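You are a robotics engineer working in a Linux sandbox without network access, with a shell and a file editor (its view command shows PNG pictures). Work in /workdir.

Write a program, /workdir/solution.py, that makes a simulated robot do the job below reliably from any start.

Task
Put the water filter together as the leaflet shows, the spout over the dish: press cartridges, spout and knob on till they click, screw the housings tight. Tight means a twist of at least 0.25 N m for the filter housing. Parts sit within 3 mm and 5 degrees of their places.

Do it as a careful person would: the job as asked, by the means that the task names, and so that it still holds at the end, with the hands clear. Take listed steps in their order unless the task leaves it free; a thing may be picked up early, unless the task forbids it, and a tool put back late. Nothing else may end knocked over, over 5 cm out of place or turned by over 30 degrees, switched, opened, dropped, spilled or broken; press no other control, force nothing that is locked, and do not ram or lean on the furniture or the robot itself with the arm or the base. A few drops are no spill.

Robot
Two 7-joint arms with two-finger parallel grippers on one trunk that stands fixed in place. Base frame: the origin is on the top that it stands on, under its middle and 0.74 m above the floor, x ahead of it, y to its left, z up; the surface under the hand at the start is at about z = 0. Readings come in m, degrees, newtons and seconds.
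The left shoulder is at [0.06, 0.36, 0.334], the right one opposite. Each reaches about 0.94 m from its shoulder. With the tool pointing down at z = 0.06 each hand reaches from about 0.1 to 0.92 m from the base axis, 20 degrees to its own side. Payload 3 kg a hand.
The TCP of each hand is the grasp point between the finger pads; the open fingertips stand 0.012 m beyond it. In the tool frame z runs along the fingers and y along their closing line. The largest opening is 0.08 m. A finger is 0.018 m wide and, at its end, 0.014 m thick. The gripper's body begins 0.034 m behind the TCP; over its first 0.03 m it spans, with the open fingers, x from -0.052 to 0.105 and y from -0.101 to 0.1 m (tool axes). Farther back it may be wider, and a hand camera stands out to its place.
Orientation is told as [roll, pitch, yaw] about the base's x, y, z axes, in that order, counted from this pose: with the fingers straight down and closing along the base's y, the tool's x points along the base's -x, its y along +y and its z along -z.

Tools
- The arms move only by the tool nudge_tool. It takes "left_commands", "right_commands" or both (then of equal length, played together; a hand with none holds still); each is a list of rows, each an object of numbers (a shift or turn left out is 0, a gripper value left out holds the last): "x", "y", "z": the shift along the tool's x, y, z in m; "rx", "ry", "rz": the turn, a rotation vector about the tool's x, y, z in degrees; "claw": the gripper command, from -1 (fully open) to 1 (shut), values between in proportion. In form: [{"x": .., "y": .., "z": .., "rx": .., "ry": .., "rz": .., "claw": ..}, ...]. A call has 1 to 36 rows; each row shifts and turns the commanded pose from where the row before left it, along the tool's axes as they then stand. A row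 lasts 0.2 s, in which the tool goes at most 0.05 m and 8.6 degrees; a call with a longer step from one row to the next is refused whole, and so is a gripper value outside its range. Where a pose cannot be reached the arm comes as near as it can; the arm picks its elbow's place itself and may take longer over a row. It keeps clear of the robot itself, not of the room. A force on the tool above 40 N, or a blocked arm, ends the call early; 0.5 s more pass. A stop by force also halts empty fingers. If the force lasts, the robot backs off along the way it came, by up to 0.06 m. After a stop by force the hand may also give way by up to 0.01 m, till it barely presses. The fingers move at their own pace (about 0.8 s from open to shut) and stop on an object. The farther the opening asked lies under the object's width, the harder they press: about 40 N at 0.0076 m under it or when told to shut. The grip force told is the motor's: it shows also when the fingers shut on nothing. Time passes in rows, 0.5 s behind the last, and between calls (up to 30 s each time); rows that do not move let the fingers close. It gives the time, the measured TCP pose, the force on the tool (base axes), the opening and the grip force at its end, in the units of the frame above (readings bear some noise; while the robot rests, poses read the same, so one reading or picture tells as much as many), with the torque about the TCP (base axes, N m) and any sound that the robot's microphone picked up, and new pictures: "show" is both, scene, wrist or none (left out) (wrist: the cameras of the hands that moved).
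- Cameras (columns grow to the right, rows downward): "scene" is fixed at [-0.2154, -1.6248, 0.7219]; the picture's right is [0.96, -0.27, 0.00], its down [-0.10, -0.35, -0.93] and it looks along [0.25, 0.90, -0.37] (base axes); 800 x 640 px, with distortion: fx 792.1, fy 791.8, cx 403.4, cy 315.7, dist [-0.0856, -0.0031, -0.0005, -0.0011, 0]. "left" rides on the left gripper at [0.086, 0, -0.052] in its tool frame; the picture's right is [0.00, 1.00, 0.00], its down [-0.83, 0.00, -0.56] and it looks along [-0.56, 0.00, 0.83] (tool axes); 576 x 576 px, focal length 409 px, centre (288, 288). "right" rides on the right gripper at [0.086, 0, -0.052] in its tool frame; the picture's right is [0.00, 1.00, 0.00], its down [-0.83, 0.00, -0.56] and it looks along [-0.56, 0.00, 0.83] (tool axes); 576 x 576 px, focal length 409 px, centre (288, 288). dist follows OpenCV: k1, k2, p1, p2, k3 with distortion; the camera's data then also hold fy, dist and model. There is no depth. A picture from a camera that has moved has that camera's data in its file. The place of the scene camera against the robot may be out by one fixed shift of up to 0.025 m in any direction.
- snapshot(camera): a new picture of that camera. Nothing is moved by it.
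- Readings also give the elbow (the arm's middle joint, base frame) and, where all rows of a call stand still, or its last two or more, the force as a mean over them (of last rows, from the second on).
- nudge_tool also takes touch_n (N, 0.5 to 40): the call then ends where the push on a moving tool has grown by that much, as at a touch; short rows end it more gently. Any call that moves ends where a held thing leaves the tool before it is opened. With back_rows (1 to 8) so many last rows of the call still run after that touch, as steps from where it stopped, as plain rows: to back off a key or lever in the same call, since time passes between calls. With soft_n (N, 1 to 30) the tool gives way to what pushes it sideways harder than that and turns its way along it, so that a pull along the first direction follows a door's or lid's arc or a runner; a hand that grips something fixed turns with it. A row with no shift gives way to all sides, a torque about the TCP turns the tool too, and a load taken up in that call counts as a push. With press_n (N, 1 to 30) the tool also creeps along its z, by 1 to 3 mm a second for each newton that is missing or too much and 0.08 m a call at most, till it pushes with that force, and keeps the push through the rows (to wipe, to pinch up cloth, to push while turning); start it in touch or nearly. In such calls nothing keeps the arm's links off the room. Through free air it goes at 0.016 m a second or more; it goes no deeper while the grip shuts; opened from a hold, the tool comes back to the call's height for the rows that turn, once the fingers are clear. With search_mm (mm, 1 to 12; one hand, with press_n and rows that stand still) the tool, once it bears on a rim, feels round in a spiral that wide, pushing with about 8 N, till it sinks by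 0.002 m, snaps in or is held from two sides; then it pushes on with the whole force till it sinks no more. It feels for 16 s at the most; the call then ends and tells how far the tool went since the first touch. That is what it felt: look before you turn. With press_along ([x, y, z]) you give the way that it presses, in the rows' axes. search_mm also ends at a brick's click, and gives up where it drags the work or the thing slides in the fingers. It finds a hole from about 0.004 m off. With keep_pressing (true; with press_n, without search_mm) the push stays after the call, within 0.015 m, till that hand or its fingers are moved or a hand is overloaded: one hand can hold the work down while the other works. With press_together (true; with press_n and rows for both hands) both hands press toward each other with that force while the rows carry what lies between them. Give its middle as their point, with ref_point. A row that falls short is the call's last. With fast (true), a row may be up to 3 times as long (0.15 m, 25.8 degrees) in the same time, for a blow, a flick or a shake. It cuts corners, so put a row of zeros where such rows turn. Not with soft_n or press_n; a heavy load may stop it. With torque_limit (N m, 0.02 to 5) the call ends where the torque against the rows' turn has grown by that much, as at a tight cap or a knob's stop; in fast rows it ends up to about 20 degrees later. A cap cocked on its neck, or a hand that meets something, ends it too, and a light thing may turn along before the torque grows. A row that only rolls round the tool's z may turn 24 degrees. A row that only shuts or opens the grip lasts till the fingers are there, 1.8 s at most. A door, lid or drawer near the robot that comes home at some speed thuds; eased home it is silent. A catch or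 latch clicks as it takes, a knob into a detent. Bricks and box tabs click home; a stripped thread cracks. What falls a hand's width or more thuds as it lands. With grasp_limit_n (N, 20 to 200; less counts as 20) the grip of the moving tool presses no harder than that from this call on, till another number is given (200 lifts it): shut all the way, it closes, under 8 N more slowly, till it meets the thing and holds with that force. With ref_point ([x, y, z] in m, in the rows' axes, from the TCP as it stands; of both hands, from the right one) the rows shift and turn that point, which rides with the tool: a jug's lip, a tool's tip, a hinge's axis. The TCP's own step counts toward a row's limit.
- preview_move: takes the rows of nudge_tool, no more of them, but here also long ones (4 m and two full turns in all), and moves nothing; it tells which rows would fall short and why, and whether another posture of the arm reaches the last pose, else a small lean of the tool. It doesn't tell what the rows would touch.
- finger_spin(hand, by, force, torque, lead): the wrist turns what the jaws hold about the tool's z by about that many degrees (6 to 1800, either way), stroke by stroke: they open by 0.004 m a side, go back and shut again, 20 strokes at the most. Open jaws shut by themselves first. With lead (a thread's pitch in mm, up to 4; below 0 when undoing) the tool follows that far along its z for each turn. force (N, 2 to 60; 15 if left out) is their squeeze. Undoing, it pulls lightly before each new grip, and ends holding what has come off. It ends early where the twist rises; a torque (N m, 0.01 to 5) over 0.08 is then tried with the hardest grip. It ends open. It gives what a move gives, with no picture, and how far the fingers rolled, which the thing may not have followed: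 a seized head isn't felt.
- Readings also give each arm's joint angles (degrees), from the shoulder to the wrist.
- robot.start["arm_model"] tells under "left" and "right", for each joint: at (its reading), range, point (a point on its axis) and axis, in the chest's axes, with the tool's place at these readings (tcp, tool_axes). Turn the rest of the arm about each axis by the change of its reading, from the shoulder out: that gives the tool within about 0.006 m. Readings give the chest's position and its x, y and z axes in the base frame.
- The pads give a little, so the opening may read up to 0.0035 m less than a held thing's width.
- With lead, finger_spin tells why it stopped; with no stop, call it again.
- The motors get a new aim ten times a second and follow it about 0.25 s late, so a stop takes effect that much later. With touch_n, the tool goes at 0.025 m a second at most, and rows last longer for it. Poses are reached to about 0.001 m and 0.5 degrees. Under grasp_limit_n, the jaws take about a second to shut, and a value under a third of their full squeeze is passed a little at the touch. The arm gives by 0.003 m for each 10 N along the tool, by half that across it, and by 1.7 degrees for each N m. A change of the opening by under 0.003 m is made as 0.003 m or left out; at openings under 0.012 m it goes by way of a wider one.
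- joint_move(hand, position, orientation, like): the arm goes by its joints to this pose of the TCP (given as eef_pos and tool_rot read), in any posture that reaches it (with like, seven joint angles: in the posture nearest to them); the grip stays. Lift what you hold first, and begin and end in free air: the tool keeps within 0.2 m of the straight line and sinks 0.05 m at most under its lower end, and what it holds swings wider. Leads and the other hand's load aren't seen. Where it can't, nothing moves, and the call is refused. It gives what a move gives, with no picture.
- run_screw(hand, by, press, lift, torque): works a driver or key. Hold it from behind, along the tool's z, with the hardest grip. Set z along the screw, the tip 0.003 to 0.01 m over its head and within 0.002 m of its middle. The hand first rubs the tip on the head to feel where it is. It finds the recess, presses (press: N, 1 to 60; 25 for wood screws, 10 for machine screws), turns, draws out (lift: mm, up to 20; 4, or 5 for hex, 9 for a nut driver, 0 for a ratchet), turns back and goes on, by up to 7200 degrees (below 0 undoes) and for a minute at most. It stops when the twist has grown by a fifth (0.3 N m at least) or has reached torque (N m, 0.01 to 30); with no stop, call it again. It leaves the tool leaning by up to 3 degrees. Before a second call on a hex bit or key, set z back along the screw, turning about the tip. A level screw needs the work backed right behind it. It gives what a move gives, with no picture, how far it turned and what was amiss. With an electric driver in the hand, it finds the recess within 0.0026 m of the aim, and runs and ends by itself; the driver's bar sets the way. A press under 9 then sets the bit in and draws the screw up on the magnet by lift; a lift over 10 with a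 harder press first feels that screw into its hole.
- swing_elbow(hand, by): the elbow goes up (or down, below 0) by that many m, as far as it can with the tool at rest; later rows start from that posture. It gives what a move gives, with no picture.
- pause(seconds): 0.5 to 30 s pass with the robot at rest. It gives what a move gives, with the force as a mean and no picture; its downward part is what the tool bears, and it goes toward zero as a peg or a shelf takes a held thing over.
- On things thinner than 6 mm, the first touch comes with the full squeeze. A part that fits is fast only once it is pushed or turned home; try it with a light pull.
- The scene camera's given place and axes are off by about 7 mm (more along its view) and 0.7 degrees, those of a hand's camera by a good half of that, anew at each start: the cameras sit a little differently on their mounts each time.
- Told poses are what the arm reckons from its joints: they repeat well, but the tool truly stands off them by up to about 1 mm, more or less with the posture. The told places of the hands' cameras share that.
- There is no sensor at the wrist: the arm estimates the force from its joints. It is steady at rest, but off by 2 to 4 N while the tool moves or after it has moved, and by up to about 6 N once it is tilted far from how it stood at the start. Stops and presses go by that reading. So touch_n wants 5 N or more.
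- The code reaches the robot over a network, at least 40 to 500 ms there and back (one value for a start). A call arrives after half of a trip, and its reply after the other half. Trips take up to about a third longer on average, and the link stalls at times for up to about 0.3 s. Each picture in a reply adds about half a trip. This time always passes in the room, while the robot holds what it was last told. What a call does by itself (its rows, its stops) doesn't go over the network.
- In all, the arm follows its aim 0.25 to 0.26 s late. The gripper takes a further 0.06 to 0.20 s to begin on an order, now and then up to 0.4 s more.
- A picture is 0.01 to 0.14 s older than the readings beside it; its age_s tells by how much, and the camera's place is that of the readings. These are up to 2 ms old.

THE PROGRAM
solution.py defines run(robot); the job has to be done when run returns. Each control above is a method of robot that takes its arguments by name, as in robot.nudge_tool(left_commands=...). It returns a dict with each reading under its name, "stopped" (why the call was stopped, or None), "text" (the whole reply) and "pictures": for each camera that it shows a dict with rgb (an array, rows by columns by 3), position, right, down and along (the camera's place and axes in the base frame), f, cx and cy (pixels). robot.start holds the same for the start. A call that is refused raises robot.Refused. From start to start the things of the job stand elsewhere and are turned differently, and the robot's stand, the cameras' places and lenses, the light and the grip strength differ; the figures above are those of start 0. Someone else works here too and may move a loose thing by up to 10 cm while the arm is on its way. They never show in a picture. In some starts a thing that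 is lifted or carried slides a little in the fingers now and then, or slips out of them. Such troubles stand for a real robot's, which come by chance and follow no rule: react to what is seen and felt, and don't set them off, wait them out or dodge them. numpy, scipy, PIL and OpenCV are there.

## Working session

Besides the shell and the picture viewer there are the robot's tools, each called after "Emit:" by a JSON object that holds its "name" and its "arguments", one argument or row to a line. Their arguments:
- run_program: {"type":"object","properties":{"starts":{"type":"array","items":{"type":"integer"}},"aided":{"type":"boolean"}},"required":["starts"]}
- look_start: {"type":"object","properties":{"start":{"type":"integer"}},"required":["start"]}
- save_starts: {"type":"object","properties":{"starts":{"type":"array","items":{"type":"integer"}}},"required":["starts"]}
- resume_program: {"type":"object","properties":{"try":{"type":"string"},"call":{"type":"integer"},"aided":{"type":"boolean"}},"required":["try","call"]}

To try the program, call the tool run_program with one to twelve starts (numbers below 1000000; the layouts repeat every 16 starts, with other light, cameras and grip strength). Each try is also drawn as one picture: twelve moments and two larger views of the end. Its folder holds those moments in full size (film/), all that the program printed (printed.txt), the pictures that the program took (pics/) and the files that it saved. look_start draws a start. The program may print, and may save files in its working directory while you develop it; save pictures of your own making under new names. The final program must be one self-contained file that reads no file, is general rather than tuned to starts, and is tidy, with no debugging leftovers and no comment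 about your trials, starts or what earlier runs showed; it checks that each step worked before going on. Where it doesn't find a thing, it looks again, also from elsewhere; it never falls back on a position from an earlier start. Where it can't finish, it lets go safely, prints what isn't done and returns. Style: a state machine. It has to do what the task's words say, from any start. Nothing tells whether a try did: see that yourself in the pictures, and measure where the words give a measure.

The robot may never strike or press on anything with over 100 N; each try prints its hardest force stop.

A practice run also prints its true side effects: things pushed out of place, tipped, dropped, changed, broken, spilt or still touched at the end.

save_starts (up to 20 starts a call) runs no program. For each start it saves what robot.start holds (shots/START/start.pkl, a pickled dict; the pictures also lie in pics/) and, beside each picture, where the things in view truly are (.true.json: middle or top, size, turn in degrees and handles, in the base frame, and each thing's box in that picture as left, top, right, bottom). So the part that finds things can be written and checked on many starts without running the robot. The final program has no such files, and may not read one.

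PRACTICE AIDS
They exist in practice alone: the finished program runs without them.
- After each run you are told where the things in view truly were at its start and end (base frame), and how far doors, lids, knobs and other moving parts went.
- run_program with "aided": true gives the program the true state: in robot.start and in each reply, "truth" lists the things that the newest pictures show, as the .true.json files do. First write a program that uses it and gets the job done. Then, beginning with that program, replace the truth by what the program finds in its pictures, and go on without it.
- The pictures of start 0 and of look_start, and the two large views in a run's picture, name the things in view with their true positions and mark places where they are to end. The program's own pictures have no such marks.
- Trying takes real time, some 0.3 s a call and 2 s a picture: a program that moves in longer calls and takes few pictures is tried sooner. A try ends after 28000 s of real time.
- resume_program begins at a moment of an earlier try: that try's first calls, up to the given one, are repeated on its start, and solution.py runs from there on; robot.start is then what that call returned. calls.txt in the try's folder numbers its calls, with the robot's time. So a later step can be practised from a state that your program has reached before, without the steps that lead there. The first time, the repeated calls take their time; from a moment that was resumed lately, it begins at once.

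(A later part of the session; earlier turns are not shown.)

```bash
cd /workdir && cat src/66_planning.py
```

```text
# ---------------------------------------------------------------------------
# Planning what to move next, with which hand and where to.
# ---------------------------------------------------------------------------
AWKWARD = 6.5
STRADDLE = 0.05
HEADINGS = turn(2, np.arange(0, 360, 15))


@dataclass
class Target:
    """The poses at which a part may be let go, their costs, and from how far above it is lowered."""
    places: np.ndarray
    costs: np.ndarray
    hover: float
    seat: Seat = None


@dataclass
class Transfer:
    arm: Arm
    part: Thing
    tool: np.ndarray
    grip: Grip
    opening: float
    target: Target
    route: Route
    onward: Route


@dataclass
class Push:
    arm: Arm
    part: Thing
    tool: np.ndarray
    offset: np.ndarray
    route: Route
    opening: float = 0.0


@dataclass
class Tamp:
    arm: Arm
    part: Thing
    tool: np.ndarray
    seat: Seat
    route: Route
    opening: float = STRADDLE


def grip_frames(part):
    """The poses of the part that its grips refer to. A leaning ring is taken at its high side and levelled so."""
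    if part.shape is SPOUT:
        return part.pose[None]
    frames = respun(part.pose) @ HEADINGS
    if part.shape is not RING or not 0.5 < part.pose[2, 2] < 0.985:
        return frames
    walls = frames @ shift(0, *RING_WALL)
    walls = walls[np.argsort(-walls[:, 2, 3])[:3]]
    level = spin(2, np.arctan2(-walls[:, 0, 1], walls[:, 1, 1]))
    return moved(level, origin(walls) - 0.001 * UP) @ invert(shift(0, *RING_WALL))


def slid(part, offset):
    """Where a push leaves the part. The spout swings round to trail behind its hook."""
    if part.shape is not SPOUT:
        return moved(part.pose, offset)
    loop, angle = origin(part.pose @ SPOUT.loop), np.angle(complex(*part.pose[:2, 2]) / complex(*offset[:2]))
    swing = 2 * math.atan(math.tan(angle / 2) * math.exp(-length(offset) / 0.11)) - angle
    return moved(spin(2, swing) @ moved(part.pose, -loop), loop + offset)


def in_the_hook(part, tools):
    """The tools with their shut fingertips in the spout's hook, just above the table, and a cost for each."""
    tools = moved(tools, origin(part.pose @ SPOUT.loop) * [1, 1, 0] - origin(backed(tools, -0.008)))
    return moved(tools, (0.0015 - tips_height(tools, 0))[:, None] * UP), 0


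def behind(part, way, tools):
    """The tools with their shut fingertips near the middle of a cylinder's rear end, and a cost for each."""
    tools = moved(tools, part.middle - origin(backed(tools, -0.008)))
    balls = carry_balls(tools, hand_balls(0))
    axis = part.pose[:3, 2] * np.sign(part.pose[:3, 2] @ way)
    ahead = (balls[..., :3] - part.middle) @ axis
    off_axis = balls[..., :3] - part.middle - ahead[..., None] * axis
    hollow = part.shape is HOUSING and part.pose[:3, 2] @ way > 0
    middle, half_width = (part.shape.radius, 0.003) if hollow else (0, part.shape.radius)
    meets = np.abs(length(off_axis) - middle) < balls[..., 3] / 2 + half_width
    ahead = np.where(meets, ahead + balls[..., 3], -1)
    first = ahead > ahead.max(1, keepdims=True) - 0.001
    off_centre = length((off_axis * first[..., None]).sum(1) / first.sum(1)[:, None] * [1, 1, 0.3])
    back = part.shape.height / 2 + 0.006 + np.maximum(ahead.max(1), 0)
    return moved(tools, -back[:, None] * axis), 150 * off_centre


def release_width(grip):
    return min(grip.width + (0.01 if grip.fits else 0.024), 0.08)


def tightness(balls, tools, solids, offsets):
    """A cost for how closely the hand passes the solids at these poses, and shifted from them; infinite on contact."""
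    costs = np.zeros(len(tools))
    for offset in offsets:
        live = np.flatnonzero(np.isfinite(costs))
        gaps = clearance(solids, carry_balls(offset(tools[live]), balls), 0.015)
        costs[live] += np.where(gaps.min(-1, initial=1) > 0.0003, 0.04 * ((1 - gaps / 0.015) ** 2).sum(-1), np.inf)
    return costs


def from_above(top):
    return [lambda tools, rise=rise: moved(tools, rise * UP) for rise in (0, 0.012, top / 2, top)]


def backing_off():
    return [lambda tools, distance=distance: backed(tools, distance) for distance in (0, 0.02, RETREAT)]


def arm_costs(arm, tools, costs, solids, most=100):
    """Adds the strain of the best clear posture to the lowest costs; the others become infinite."""
    reach = length(origin(backed(tools, 0.207)) - arm.chain.shoulder)
    costs = np.where((reach > 0.18) & (reach < 0.8) & ~near_body(tools), costs, np.inf)
    best = np.argsort(costs + 4 * np.maximum(np.abs(reach - 0.52) - 0.15, 0))[:min(most, np.isfinite(costs).sum())]
    total = np.full(len(tools), np.inf)
    if len(best):
        postures = arm.chain.solve(tools[best], 30)
        strains = arm.chain.strain(postures)
        usable = np.isfinite(strains) & (strains <= np.sort(strains, 1)[:, 15:16])
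        usable[usable] = clearance(solids, arm.link_balls(postures[usable])).min(-1) > 0
        strains = np.where(usable, strains, np.inf)
        easiest = np.argsort(strains, 1)[:, :3]
        postures = np.nan_to_num(np.take_along_axis(postures, easiest[..., None], 1))
        entries = moved(tools[best], APPROACH * UP)
        way_out = np.stack([tools[best], entries, in_the_open(entries, 0)], 1)[:, None]
        on_the_way = arm.chain.strain(arm.chain.follow(postures, way_out)).max(-1)
        total[best] = costs[best] + np.maximum(np.take_along_axis(strains, easiest, 1), on_the_way).min(1)
    return total


def cheapest(costs, count):
    return np.argsort(costs)[:min(count, np.isfinite(costs).sum())]


class Planner:
    def __init__(self, world, arms):
        self.world, self.arms = world, arms
        self.failures, self.dice = [], np.random.default_rng(0)

    def solids(self, *without):
        return self.world.solids(*without) + self.world.bounds()

    def note_failure(self, arm, tool):
        self.failures.append((arm, tool))

    def bad_luck(self, arm, tools):
        """A cost for poses like those that have gone wrong."""
        costs = np.zeros(len(tools))
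        for failed_arm, failed in self.failures:
            if failed_arm is arm:
                near = length(origin(tools) - origin(failed)) < 0.02
                costs += near * np.where(length(turn_between(failed, tools)) < 0.4, 2.4, 0.6)
        return np.where(costs > 5, np.inf, costs)

    def effort(self, arm, tools):
        return self.bad_luck(arm, tools) + 0.4 * arm.parked + 0.1 * length(turn_between(arm.pose, tools))

    def route(self, arm, entry, end, balls, solids, start=None, posture=None, loaded=False):
        start, posture = (arm.pose, arm.posture) if start is None else (start, posture)
        best = find_route(arm, start, posture, entry, end, balls, solids)
        if best is None or not loaded and best.cost > 3:
            hop = find_hop(arm, start, posture, entry, end, balls, solids)
            if hop is not None and (best is None or hop.cost < best.cost):
                hop.cost += 3 * loaded
                return hop
        return best

    def way_home(self, arm):
        """The route to where the arm waits; from a tight spot, by way of a pose nearby that has one. Or None."""
        balls, solids = hand_balls(arm.width), self.solids()
        route = None if arm.stuck else self.route(arm, arm.park, arm.park, balls, solids)
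        if route:
            return route
        steps = self.dice.uniform(-1, 1, (150, 6)) * [0.12, 0.12, 0.05, 0.5, 0.5, 0.5] + [0, 0, 0.05, 0, 0, 0]
        paths = np.array([[moved(arm.pose @ small_motion(share * step * [0, 0, 0, 1, 1, 1]), share * step[:3])
                           for share in np.arange(1, 9) / 8] for step in steps])
        margin = min(clearance(solids, carry_balls(arm.pose, balls)).min(), 0) - 0.002
        postures, costs = follow_clear(arm, arm.posture, paths, balls, solids, margin)
        for i in np.flatnonzero(costs == 0)[:25]:
            route = self.route(arm, arm.park, arm.park, balls, solids, paths[i, -1], postures[i, -1])
            if route:
                return replace(route, legs=[paths[i]] + route.legs)
        return None

    def ways_to(self, arms, tools, costs, rise, width, solids):
        """Yields an arm, a pose and the route to so far above it, the best first."""
        options = [(cost, arm, tool) for arm in arms for cost, tool in zip(arm_costs(
            arm, tools, costs + self.effort(arm, tools), solids), tools) if np.isfinite(cost)]
        for _, arm, tool in sorted(options, key=lambda option: option[0])[:14]:
            route = self.route(arm, moved(tool, rise * UP), tool, hand_balls(width), solids)
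            if route:
                yield arm, tool, route

    def viewpoint(self, arms, point, distance, leans, taken=()):
        """An arm, its pose and its route for a clear view of the point, unlike the views already taken; or None."""
        solids = self.solids()
        heading, lean, back = grid(np.arange(0, 360, 30), (0, 17, 34, 51, 68), (1, 1.35))
        rotations = turn(2, heading) @ turn(1, lean) @ TOOL_DOWN
        cameras = rotations @ Camera.MOUNT
        eyes = point - (back * distance)[:, None] * cameras[:, :3, 2]
        tools = moved(rotations, eyes - origin(cameras))
        hidden = [any(solid.hides(eye, point[None], 0.06)[0] for solid in solids) for eye in eyes]
        costs = 8.0 * np.array(hidden) + 4 * ~np.isin(lean, leans) + 4 * (back > 1)
        costs += 5 * tightness(hand_balls(0.08) + [0, 0, 0, 0.015], tools, solids, backing_off())
        for view in taken:
            costs += 4 * np.exp(-length(turn_between(view.tool, tools)) ** 2)
            costs += 4 * np.exp(-(length(eyes - origin(view.pose)) / (0.35 * distance)) ** 2)
        return next(self.ways_to(arms, tools, costs, 0, 0.08, solids), None)

    # Where a part may go.

    def spots(self, part, room, solids):
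        """Free places on the table, spread out, the handiest first."""
        middle = origin(self.world.base.pose)
        points = np.stack(grid(np.arange(0.19, 0.62, 0.02), middle[1] + np.arange(-0.42, 0.53, 0.02), [0.015]), -1)
        solids = [solid for solid in solids if solid is not TABLE] + self.world.ghosts(None)
        gaps = clearance(solids, np.insert(points, 3, 0, 1), 0.16)
        reach = length(from_column(points))
        costs = 2 * length(points - part.middle) + length(points - middle) + 25 * np.maximum(room + 0.04 - gaps, 0)
        costs += 8 * np.maximum(points[:, 0] - middle[0] - 0.12, 0)  # From back there a part may roll out of reach.
        costs = np.where((gaps > room) & (reach > 0.32) & (reach < 0.62), costs, np.inf)
        chosen = []
        while len(chosen) < 8 and np.isfinite(costs).any():
            i = costs.argmin()
            chosen.append((points[i] * [1, 1, 0], costs[i]))
            costs[length(points - points[i]) < 0.1] = np.inf
        return chosen

    def on_table(self, part, lies, room, solids):
        """The target of setting the part down in the open in one of these ways (pose, cost)."""
        spots, places, costs = self.spots(part, room, solids), [], []
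        for lie, extra in lies:
            places.append(np.reshape([moved(HEADINGS @ lie, spot) for spot, _ in spots], (-1, 4, 4)))
            costs.append(np.repeat([cost + extra for _, cost in spots], len(HEADINGS)))
            if spots and abs(lie[2, 2]) < 0.2:
                costs[-1] += 2 * self.upending(part, lie, places[-1], solids + self.world.ghosts(part))
        return Target(np.concatenate(places), np.concatenate(costs), 0.035)

    def upending(self, part, lie, places, solids):
        """A cost for how awkward it would be to stand the part up from each of these places."""
        grips = [grip for grip in GRIPS[part.shape]
                 if grip.stands and 0.15 < -grip.tool[2, 2] < 0.72 and (lie @ grip.tool)[2, 2] < -0.6]
        grips = sorted(grips, key=lambda grip: grip.cost)[:6]
        tools = np.concatenate([places @ grip.tool for grip in grips])
        costs = np.repeat([3 * max(0.45 + grip.tool[2, 2], 0) for grip in grips], len(places))
        costs = costs + tightness(hand_balls(grips[0].openings[0]), tools, solids, from_above(APPROACH))
        costs = [arm_costs(arm, tools, costs, solids, len(tools)) for arm in self.arms]
        return np.minimum(np.reshape(costs, (-1, len(places))).min(0), 6)

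    def fallbacks(self, part, solids):
        """For a part that can't be brought to its target: the open table, then the place that it came from."""
        yield self.on_table(part, [(UPRIGHT, 0)] + [(lie, 1) for lie, _ in part.shape.lies], 0.07, solids)
        yield Target(part.pose[None], np.zeros(1), 0.035)

    def at_seat(self, seat):
        pose = moved(self.world.seat_pose(seat), seat.let_go * UP)
        places = pose[None] if seat.shape is SPOUT else pose @ HEADINGS
        return Target(places, np.zeros(len(places)), seat.hover, seat)

    def taken(self, part, target, without):
        """Whether another loose part lies in the way down to the seat."""
        solids = [solid for other in self.world.loose() if other not in (part, *without) for solid in other.solids]
        poses = moved(target.places[0], np.linspace(-target.seat.let_go, target.hover, 8)[:, None] * UP)
        return clearance(solids, carry_balls(poses, part.shape.balls)).min() < 0

    # How to hold it at both ends.

    def picks(self, part, grips, solids):
        """The grips that the hand has room for, as arrays: grip's index, tool's pose, opening, cost."""
        poses = grip_frames(part)
        lifted = carry_balls(moved(part.pose, np.arange(0.006, 0.06, 0.006)[:, None] * UP), part.shape.balls)
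        over = [solid for solid in solids if solid not in self.world.rest.solids]
        free = clearance(over, lifted).min() > -0.005 or self.world.stuck_on(part) is not None
        solids, rows = solids + part.solids * (part.shape is SPOUT), []
        for i, grip in enumerate(grips):
            tools = poses @ grip.tool
            usable = (tools[:, 2, 2] < 0.05) & free
            for extra, opening in zip((0, 0.6), grip.openings):
                live = np.flatnonzero(usable)
                costs = tightness(hand_balls(opening), tools[live], solids, from_above(APPROACH)) if len(live) else []
                rows += [(i, tools[k], opening, grip.cost + extra + cost + 3 * abs(tools[k, 2, 1]))
                         for k, cost in zip(live, costs) if np.isfinite(cost)]
                usable[live[np.isfinite(costs)]] = False
        return [np.array(column) for column in zip(*rows)]

    def placings(self, arm, part, hold, grip, target, solids):
        """The cost of each of the target's places for a part that is held so (the tool's pose in its frame)."""
        tools = target.places @ hold
        costs = target.costs + self.bad_luck(arm, tools) + np.where(tools[:, 2, 2] < 0.1, 0, np.inf)
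        costs += np.where(grip.stands | (target.places[:, 2, 2] < 0.8), 0, np.inf)
        costs += 8 * np.maximum(tools[:, 2, 2] + 0.5, 0) * (part.shape is not SPOUT)
        for width, offsets in ((grip.width, from_above(target.hover)), (release_width(grip), backing_off())):
            live = np.isfinite(costs)
            costs[live] += tightness(hand_balls(width), tools[live], solids, offsets)
        if target.seat and part.shape is HOUSING:
            costs += tightness(hand_balls(grip.width + 0.008), tools, solids, from_above(0.02)).max()
        return arm_costs(arm, tools, costs, solids)

    def carry_route(self, arm, part, hold, grip, target, costs, solids, start=None, posture=None):
        """The best place for the held part and the route there, or None."""
        tools = target.places @ hold
        balls = np.vstack([hand_balls(grip.width), carry_balls(invert(hold), part.shape.balls)])
        now = arm.pose if start is None else start
        costs = costs + 0.3 * length(turn_between(now, tools))
        found = []
        for i in cheapest(costs, 10):
            route = self.route(arm, moved(tools[i], target.hover * UP), tools[i], balls, solids, start, posture, True)
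            if route is not None:
                found.append((costs[i] + route.cost, target.places[i], route))
                if len(found) > 2 or found[-1][0] < 2 * costs[i] + 1:
                    break
        return min(found, key=lambda entry: entry[0])[1:] if found else None

    def transfer(self, part, target, without, routed=True, limit=np.inf):
        """The best way to bring the part to the target, or None. Unless routed, tells only whether there is room."""
        solids = self.solids(part, *without)
        grips = [grip for grip in GRIPS[part.shape] if grip.fits or not target.seat]
        picks = self.picks(part, grips, solids)
        if not picks or not len(target.places) or target.seat and self.taken(part, target, without):
            return None
        indices, tools, openings, costs = picks
        placing, options = {}, []
        for arm in self.arms:
            fetching = arm_costs(arm, tools, costs + self.effort(arm, tools), solids, 250)
            usable = 0
            for i in dict.fromkeys(indices[cheapest(fetching, len(fetching))]):
                placing[arm, i] = self.placings(arm, part, grips[i].tool, grips[i], target, solids)
                if np.isfinite(placing[arm, i]).any():
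                    if not routed:
                        return True
                    options += [(fetching[k] + placing[arm, i].min() + 0.3 * rank, arm, k)
                                for rank, k in enumerate(cheapest(np.where(indices == i, fetching, np.inf), 5))]
                    usable += 1
                    if usable > 6:
                        break
        options = sorted((option for option in options if option[0] < limit), key=lambda option: option[0])
        for _, arm, k in options[:20]:
            grip, lifted = grips[indices[k]], moved(tools[k], APPROACH * UP)
            route = self.route(arm, lifted, tools[k], hand_balls(openings[k]), solids + part.solids)
            if route is None:
                continue
            posture = arm.chain.follow(route.posture, straight(tools[k], lifted, 3))[-1]
            costs = placing[arm, indices[k]]
            found = self.carry_route(arm, part, grip.tool, grip, target, costs, solids, lifted, posture)
            if found:
                return Transfer(arm, part, tools[k], grip, openings[k], target, route, found[1])
        return None

    # What can be done with a part.

    def tamp(self, ring, seat, without):
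        """Presses down a ring that sticks round its neck, with one finger on its high side."""
        solids = self.solids(ring, *without)
        tools = self.world.seat_pose(seat) @ HEADINGS @ shift(z=RING.height + 0.012) @ TOOL_DOWN
        costs = 4 * np.abs(tools[:, :2, 0] @ unit(ring.pose[:2, 2]))
        costs += tightness(hand_balls(STRADDLE + 0.002), tools, solids, from_above(APPROACH))
        for arm, tool, route in self.ways_to(self.arms, moved(tools, 0.028 * UP), costs, APPROACH, STRADDLE, solids):
            return Tamp(arm, ring, tool, seat, route)
        return None

    def advance(self, part, without=(), routed=True):
        """Fits an upright part; stands a lying one up; lays one down that stands on its head."""
        if part.shape is RING and self.world.stuck_on(part):
            return self.tamp(part, self.world.stuck_on(part), without)
        if upright(part.pose):
            plans = (self.transfer(part, self.at_seat(seat), without, routed) for seat in self.world.seats_for(part))
            return next((plan for plan in plans if plan), None)
        if part.pose[2, 2] < -0.8:
            lies = [(part.shape.lying, 0)] + [(part.shape.leaning(90 + lean), 2) for lean in (25, -25)]
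        else:
            lies = [(UPRIGHT, 0)] + [(part.shape.leaning(lean), 2) for lean in (25, -25) if part.shape in (KNOB, DISH)]
        target = self.on_table(part, lies, 0.065, self.solids(part, *without))
        limit = np.inf if part.set_aside or part.shape is SPOUT else AWKWARD
        return self.transfer(part, target, without, routed, limit)

    def set_aside(self, part, without=(), routed=True):
        """Moves a part into the open, lying as it does."""
        if part.set_aside > 3:
            return None
        lie = nearest_lie(part.shape, part.pose)
        stands = abs(lie[2, 2]) > 0.8 and part.shape is not SPOUT
        room = 0.045 + (part.shape.radius if stands else part.shape.height / 2)
        return self.transfer(part, self.on_table(part, [(lie, 0)], room, self.solids(*without)), without, routed)

    def push(self, part, without=(), routed=True, farthest=0.3, most_skew=15):
        """Slides a lying part till there is room to take it: a cylinder along its axis, the spout by its hook."""
        if part.shape.height < 0.05 or abs(part.pose[2, 2]) > 0.3 or part.set_aside > 6:
            return None
        solids, probe = self.solids(part, *without), Thing(part.shape)
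        axis = unit(part.pose[:3, 2] * [1, 1, 0])
        if part.shape is SPOUT:
            ways = [way for way in HEADINGS[::2, :3, 0] if way @ axis > -0.1]
        else:
            lines = (axis, *self.world.base.pose[:3, :2].T)
            ways = [side * way for way in lines for side in (1, -1) if abs(way @ axis) > np.cos(np.radians(most_skew))]
        for distance in np.arange(0.03, farthest, 0.02):
            for way in list(ways):
                probe.put(slid(part, distance * way))
                ends = moved(np.stack([probe.pose, slid(part, (distance + 0.015) * way)]), 0.004 * UP)
                blocked = clearance(solids, carry_balls(ends, part.shape.balls)).min() < -0.004
                if blocked or probe.middle[0] < 0.08 or abs(probe.middle[1] - self.world.base.middle[1]) > 0.52:
                    ways = [other for other in ways if other is not way]
                elif self.can_take(probe, solids):
                    plan = self.pushing(part, way, distance + (0.025 if part.shape is SPOUT else 0.015), solids)
                    if plan:
                        return plan
                    ways = [other for other in ways if other is not way]
        return None

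    def pushing(self, part, way, distance, solids):
        """The best way to slide the part so far."""
        lean, azimuth, roll = grid((0, 15, 30, 42, 52, 60), np.arange(0, 360, 22.5), np.arange(0, 360, 22.5))
        tools = turn(2, np.degrees(math.atan2(way[1], way[0])) + azimuth) @ turn(1, lean) @ turn(2, roll) @ TOOL_DOWN
        tools = tools[(lean > 0) | (azimuth == 0)]
        tools, costs = in_the_hook(part, tools) if part.shape is SPOUT else behind(part, way, tools)
        along = [lambda tools, share=share: moved(tools, share * distance * way) for share in np.linspace(0.1, 1, 10)]
        costs += (tightness(hand_balls(0), tools, solids + part.solids, from_above(APPROACH))
                  + tightness(hand_balls(0), tools, solids, along) / 3 + 3 * (1 + tools[:, 2, 2]))
        for arm, tool, route in self.ways_to(self.arms, tools, costs, APPROACH, 0, solids + part.solids):
            stroke = line(tool, moved(tool, distance * way))
            _, blocked = follow_clear(arm, route.posture, stroke[None], PALM, solids, 0)
            if not blocked[0]:
                return Push(arm, part, tool, (distance + 0.006) * way, route)
        return None

    # Which of them comes next.

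    def can_take(self, part, solids):
        picks = self.picks(part, GRIPS[part.shape], solids)
        return bool(picks) and any(np.isfinite(arm_costs(arm, picks[1], picks[3], solids)).any() for arm in self.arms)

    def shut_in(self, part):
        """Whether the parts that are fitted before it would leave the hands no room to take it."""
        return not self.can_take(part, self.solids(*self.world.loose()) + self.world.ghosts(part))

    def in_the_way(self, part, action):
        """The fewest loose parts that must go before the action can be done; None if that wouldn't help."""
        others = sorted((other for other in self.world.loose() if other is not part),
                        key=lambda other: -length(other.middle - part.middle))
        if not action(part, others, False):
            return None
        for other in list(others):
            rest = [kept for kept in others if kept is not other]
            others = rest if action(part, rest, False) else others
        return others[::-1]

    def free_up(self, part, actions, depth=2):
        """The first of the actions that can be done, or else the first step toward making room for one."""
        for action in actions:
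            plan = action(part)
            if not plan and depth:
                plans = (self.free_up(other, (self.set_aside, self.push), depth - 1)
                         for other in self.in_the_way(part, action) or [])
                plan = next((plan for plan in plans if plan), None)
            if plan:
                return plan
        return None

    def next_plan(self):
        """Parts that would get shut in come first. Long and skew pushes, which may turn a part, are last resorts."""
        clearing = (self.set_aside, partial(self.push, farthest=0.08), self.push, partial(self.push, most_skew=37))
        due = self.world.due()
        if due[0].shape is not RING:
            for part in self.world.loose():
                plan = self.shut_in(part) and self.free_up(part, clearing)
                if plan:
                    return plan
        due.sort(key=lambda part: (not upright(part.pose), length(part.middle - self.world.base.middle)))
        plans = itertools.chain((self.advance(part) for part in due),
                                (self.free_up(part, (self.advance, *clearing)) for part in due))
        return next((plan for plan in plans if plan), None)
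```

```bash
cd /workdir && sed -n 92,112p runs/045_start157/log.txt | cut -c1-200; echo ......; sed -n 196,232p runs/051_start229/log.txt | cut -c1-200; echo; cat dev/hooks.py
```

```text
   width 0.0326
   v55 fit green d(-0.5 0.6 0.8) rot[0 0 0] sup 0.61 truth-fit (-0.9 -0.8 -18.1)
   feel off (0.7 0.3 3.2)
   stopped: stopped in row 8 (left hand): it sank and bears again, or is held from two sides; the commanded pose is now the measured one
   press 10 {'search_mm': 4} h 22.3  touch: [0.0019, 0.001, -0.0048]
   press 15  h 22.2 
   heard: snap
   press 22  h 18.5 
   heard: pop
   v56 seatfit check green d(1.7 -3.8 -1.9) turn 0.7 s 0.17
   v57 seatfit check green d(3.2 0.4 1.6) turn 0.7 s 0.23
!! Setback: the green cartridge doesn't stay on its seat
LOOK_AGAIN
SURVEY
   heard: thud, thud
   v63 seatfit survey dish d(-0.7 -0.3 -0.7) turn 0.5 s 0.48
SURVEYED ['white', 'black', 'green'] missing ['green cartridge'] base (410.4 130.3 -0.0) ['(-3.1 -0.3 -8.5)', '(1.0 -6.9 2.0)']
!! Setback: no green cartridge is found
   (v81 in choose)
SURVEY
   v82 seatfit survey dish d(-0.9 0.0 -0.1) turn 0.1 s 0.48
......
   press 22  h 15.0 
   v99 seatfit check spout d(-0.0 -0.1 0.1) turn 1.3 s 0.64
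   v100 seatfit check spout d(-0.2 -0.1 -0.5) turn 0.5 s 0.70
   v100 seatfit check spout d(-0.0 0.1 0.3) turn 0.5 s 0.55
!! Setback: the spout doesn't stay on its seat
LOOK_AGAIN
   hop err 0.0
   hop err 6.0
   hop err 1.0
   hop err 0.0
   hop err 2.0
   hop err 0.0
   v102 seatfit look_again spout d(-0.0 -0.7 -9.4) turn 1.0 s 0.64
PLAN 1618s right spout at [0.468 0.027 0.104] grip z125 tilt 0 -> seat
   v106 appro d(0.5 0.4 -0.0) turn 0 sup 0.85 truth-fit (-1.3 0.6 0.8)
   width 0.0084
   heard: pop
   v107 fit spout d(1.8 0.1 -1.0) rot[0 0 0] sup 0.71 truth-fit (0.7 0.3 0.0)
   feel off (0.4 -0.1 3.4)
   press 15  h 0.9 
   heard: snap
   press 22  h -0.1 
   v108 seatfit check spout d(-0.4 -0.1 0.6) turn 0.8 s 0.70
   v108 seatfit check spout d(0.6 -0.1 1.0) turn 2.5 s 0.58
   v108 seatfit check spout d(1.1 -0.3 2.8) turn 1.3 s 0.59
   v108 seatfit check spout d(0.5 0.2 1.3) turn 1.2 s 0.62
   v108 seatfit check spout d(0.0 0.2 0.4) turn 1.1 s 0.63
   v108 seatfit check spout d(-0.0 0.3 0.9) turn 4.2 s 0.63
PLAN 1679s right knob at [0.524 0.042 0.013] grip z19 tilt 20 -> up
   v109 appro d(-0.8 0.2 0.0) turn 0 sup 0.87 truth-fit (0.3 -0.6 -0.0)
   width 0.0286
   v110 fit knob d(0.0 0.2 -0.2) rot[0 0 0] sup 0.65 truth-fit (-0.6 0.4 0.2)
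   feel off (-0.3 0.7 6.1)
   v111 check d(-1.1 0.5 0.0) turn 0 sup 0.94 truth-fit (0.1 0.5 -0.0)
PLAN 1725s right knob at [0.249 0.09  0.013] grip z19 tilt 10 -> seat
   v112 appro d(-0.4 0.7 0.0) turn 0 sup 0.67 truth-fit (0.5 -0.1 -0.0)
   width 0.0286

# ---- development hooks ----
import pickle, time, traceback, builtins
_log=open('log.txt','w'); _J={'n':0,'clock':0,'calls':0,'truth':None,'state':''}
def LOG(*a): _log.write(' '.join(str(x) for x in a)+'\n'); _log.flush()
def mm(v): return '('+' '.join('%.1f'%x for x in np.ravel(v)*1000)+')'
np.set_printoptions(suppress=True)
MOST_SETBACKS=20
def print(*a): LOG('!!',*a)
_read=Arm.read
def read(self,reply):
    _J['clock']=reply.get('clock',0); t=reply.get('text','')
    if reply.get('stopped') and 'as much as was asked' not in reply['stopped']: LOG('   stopped:',reply['stopped'][:160])
    if 'heard' in t: LOG('   '+t[t.index('heard'):].split('\n')[0][:80])
    _J['last']=reply
    return _read(self,reply)
Arm.read=read
def look(self):
    r=self.robot.snapshot(camera=self.hand); p=r['pictures'][self.hand]; v=View(p,self.camera,self.pose,self.width); v.n=_J['n']=_J['n']+1
    job=_J['job']; T=r.get('truth'); _J['truth']=T['things'] if isinstance(T,dict) else T
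    pickle.dump(dict(pic={**p,'rgb':cv2.imencode('.png',np.asarray(p['rgb'],np.uint8))[1]},hand=self.hand,tool=self.pose,width=self.width,error=self.camera.error,state=_J['state'],
        things=[t.pose for t in job.world.things],seats=[None if t.seat is None else job.world.seats.index(t.seat) for t in job.world.things],hold=job.hold,place=job.place,
        part=job.plan and job.world.things.index(job.plan.part),truth=_J['truth'],arms=[(a.pose,a.posture) for a in job.arms]),open('view%03d.pkl'%v.n,'wb'))
    return v
Arm.look=look
_fit=fit
def fit(shape,pose,views,solids,freedom,frame=None,search=0.006):
    out,sup=_fit(shape,pose,views,solids,freedom,frame,search)
    if _J['state']=='align':
        F=np.eye(4) if frame is None else frame; c=lambda P: carry(P,shape.middle[None])[0]; tr=''
        if _J['truth'] and shape is not BASE:
            t=min(_J['truth'],key=lambda t: length(np.array(t['centre'])-c(out))); tr='truth-fit '+mm(np.array(t['centre'])-c(out))
        if shape is not BASE or sup<0.6 or length(c(out)-c(pose))>0.0008: LOG('   v%s fit %s d%s rot%s sup %.2f'%(views[0].n if views else '-',shape.name[:5],mm((c(out)-c(pose))@F[:3,:3]),np.degrees(Rotation.from_matrix(F[:3,:3].T@out[:3,:3]@pose[:3,:3].T@F[:3,:3]).as_rotvec()).round().astype(int),sup),tr)
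    return out,sup
def _wrap(cls,name,after):
    f=getattr(cls,name)
    def g(self,*a,**k):
        r=f(self,*a,**k); after(self,r,*a,**k); return r
    setattr(cls,name,g)
_wrap(Arm,'feel',lambda s,r,pose,*a,**k: LOG('   feel off',mm(origin(s.pose)-origin(pose))) if _J['state']!='approach' and not (_J['state'] in('fit','set_down') and pose[2,3]-_J['job'].goal[2,3]>0.015) or r>0.002 else None)
_wrap(Arm,'press',lambda s,r,f,**k: LOG('   press',f,k or '','h %.1f'%(1000*_J['job'].height()),_J['last']['text'].partition('since the first')[2].split('\n')[0] if k else ''))
_wrap(Arm,"grip",lambda s,r,w,*a: LOG('   width %.4f'%s.width) if w==0 else None)
_wrap(Arm,'hop',lambda s,r,q: LOG('   hop err' if np.abs(s.posture-q).max()<0.1 else '!! hop off',np.degrees(np.abs(s.posture-q)).max().round()))
_hop=Arm.hop
def _h(s,q):
    try: _hop(s,q)
    except s.robot.Refused: LOG('   hop refused',s.hand,np.degrees(s.posture).round(),np.degrees(q).round(),origin(s.pose).round(2),origin(s.chain.tool(q)).round(2)); raise
Arm.hop=_h
_wrap(World,'orient',lambda s,r,p,v: LOG('   orient %s %.2f'%(p.shape.name[:5],r)) if p.shape not in(RING,SPOUT) and r<1 and (len(v)==1 or abs(r)<1) else None)
_wrap(Arm,'twist',lambda s,r,*a: LOG('   screwed',a,r,'h %.1f'%(1000*_J['job'].height()),[l for l in _J['last']['text'].split('\n') if 'roll' in l or 'twist' in l][:1]))
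def _settled(s,r,thing,pose,views,state='check'):
    if _J['state']!=state: return
    c=lambda P: carry(P,thing.shape.middle[None])[0]; tr=''
    if _J['truth']: tr='truth-fit '+mm(min((np.array(t['centre'])-c(r[0]) for t in _J['truth']),key=length))
    LOG('   v%d %s d%s turn %.0f sup %.2f'%(views[0].n,state[:5],mm(c(r[0])-c(pose)),np.degrees(np.arccos(np.clip(r[0][:3,2]@pose[:3,2],-1,1))),r[1]),tr)
def _seatfit(s,r,thing,pose,views,freedom=None,*a,**k):
    if freedom is ON_A_SEAT and (_J['state'] in('check','review') and thing.shape is not SPOUT or r[1]>0.55):
        LOG('   v%d seatfit %s %s d%s turn %.1f s %.2f'%(views[0].n if views else 0,_J['state'],thing.shape.name[:5],mm(origin(r[0])-origin(pose)),np.degrees(length(turn_between(pose,r[0]))),r[1]))
_wrap(World,'fit',_seatfit)
_wrap(World,'settle',_settled); _wrap(World,'refit',lambda *a: _settled(*a,'approach'))
def _plan(s,p):
    if p is None: return LOG('NO PLAN')
    d='%s %s at %s'%(p.arm.hand,p.part.shape.name,p.part.middle.round(3))
    if isinstance(p,Tamp): LOG('PLAN %.0fs tamp'%_J['clock'],d)
    elif isinstance(p,Push): LOG('PLAN %.0fs push'%_J['clock'],d,p.offset.round(3),p.tool[:3,2].round(2))
    else: LOG('PLAN %.0fs'%_J['clock'],d,'grip z%.0f tilt %.0f'%(p.grip.tool[2,3]*1000,math.degrees(math.acos(np.clip(-p.grip.tool[2,2],-1,1)))),'-> seat' if p.target.seat else '-> up' if upright(p.target.places[0]) else '-> lie')
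_wrap(Planner,'next_plan',_plan)
def _surveyed(s,r):
    LOG('SURVEYED',[x.shape.name[:5] for x in s.world.seats[3:6]],'missing',[t.shape.name for t in s.world.things if t.pose is None],'base',None if s.world.base.pose is None else mm(origin(s.world.base.pose)),[mm(origin(a.camera.error)) for a in s.arms])
_wrap(Job,'survey',_surveyed)
def _sb(s,r,trouble,state):
    if not isinstance(trouble,(str,Halt,s.robot.Refused)): LOG(traceback.format_exc()); builtins.print('ERROR',repr(trouble)[:100]); s.setbacks+=10
    if s.arm and _J['state']!='check': LOG('   (v%d in %s)'%(s.arm.look().n,_J['state']))
_wrap(Job,'setback',_sb)
def in_reach(self,poses,*onward):
    marks=np.unique(np.linspace(0,len(poses)-1,24).round().astype(int)); P=np.array([*poses[marks],*onward])
    t=self.robot.preview_move(**{f"{self.hand}_commands":self.rows(P)})['text']
    if 'every row is in reach' in t: return True
    _J['pv']=_J.get('pv',0)+1; pickle.dump((self.hand,self.posture,P,t),open('preview%d.pkl'%_J['pv'],'wb'))
    LOG('   preview',_J['pv'],'of',len(P),t[:230].replace('\n',' ')); return False
Arm.in_reach=in_reach
for _s in State:
    if _s is not State.END:
        def _mk(name,f):
            def g(self):
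                _J['state']=name
                if name in('recover','look_again','leave','survey'): LOG(name.upper())
                return f(self)
            return g
        setattr(Job,_s.name.lower(),_mk(_s.name.lower(),getattr(Job,_s.name.lower())))
def run(robot):
    _J['job']=job=Job(robot); t=time.time(); pickle.dump({k:v for k,v in robot.start.items() if k!='pictures'},open('start.pkl','wb'))
    try: job.run()
    except Exception: LOG(traceback.format_exc()); builtins.print('CRASH',traceback.format_exc()[-300:])
    builtins.print('setbacks',job.setbacks,'open',len(job.world.open_seats()))
    LOG('END clock %.0f real %.0f'%(_J['clock'],time.time()-t))
```

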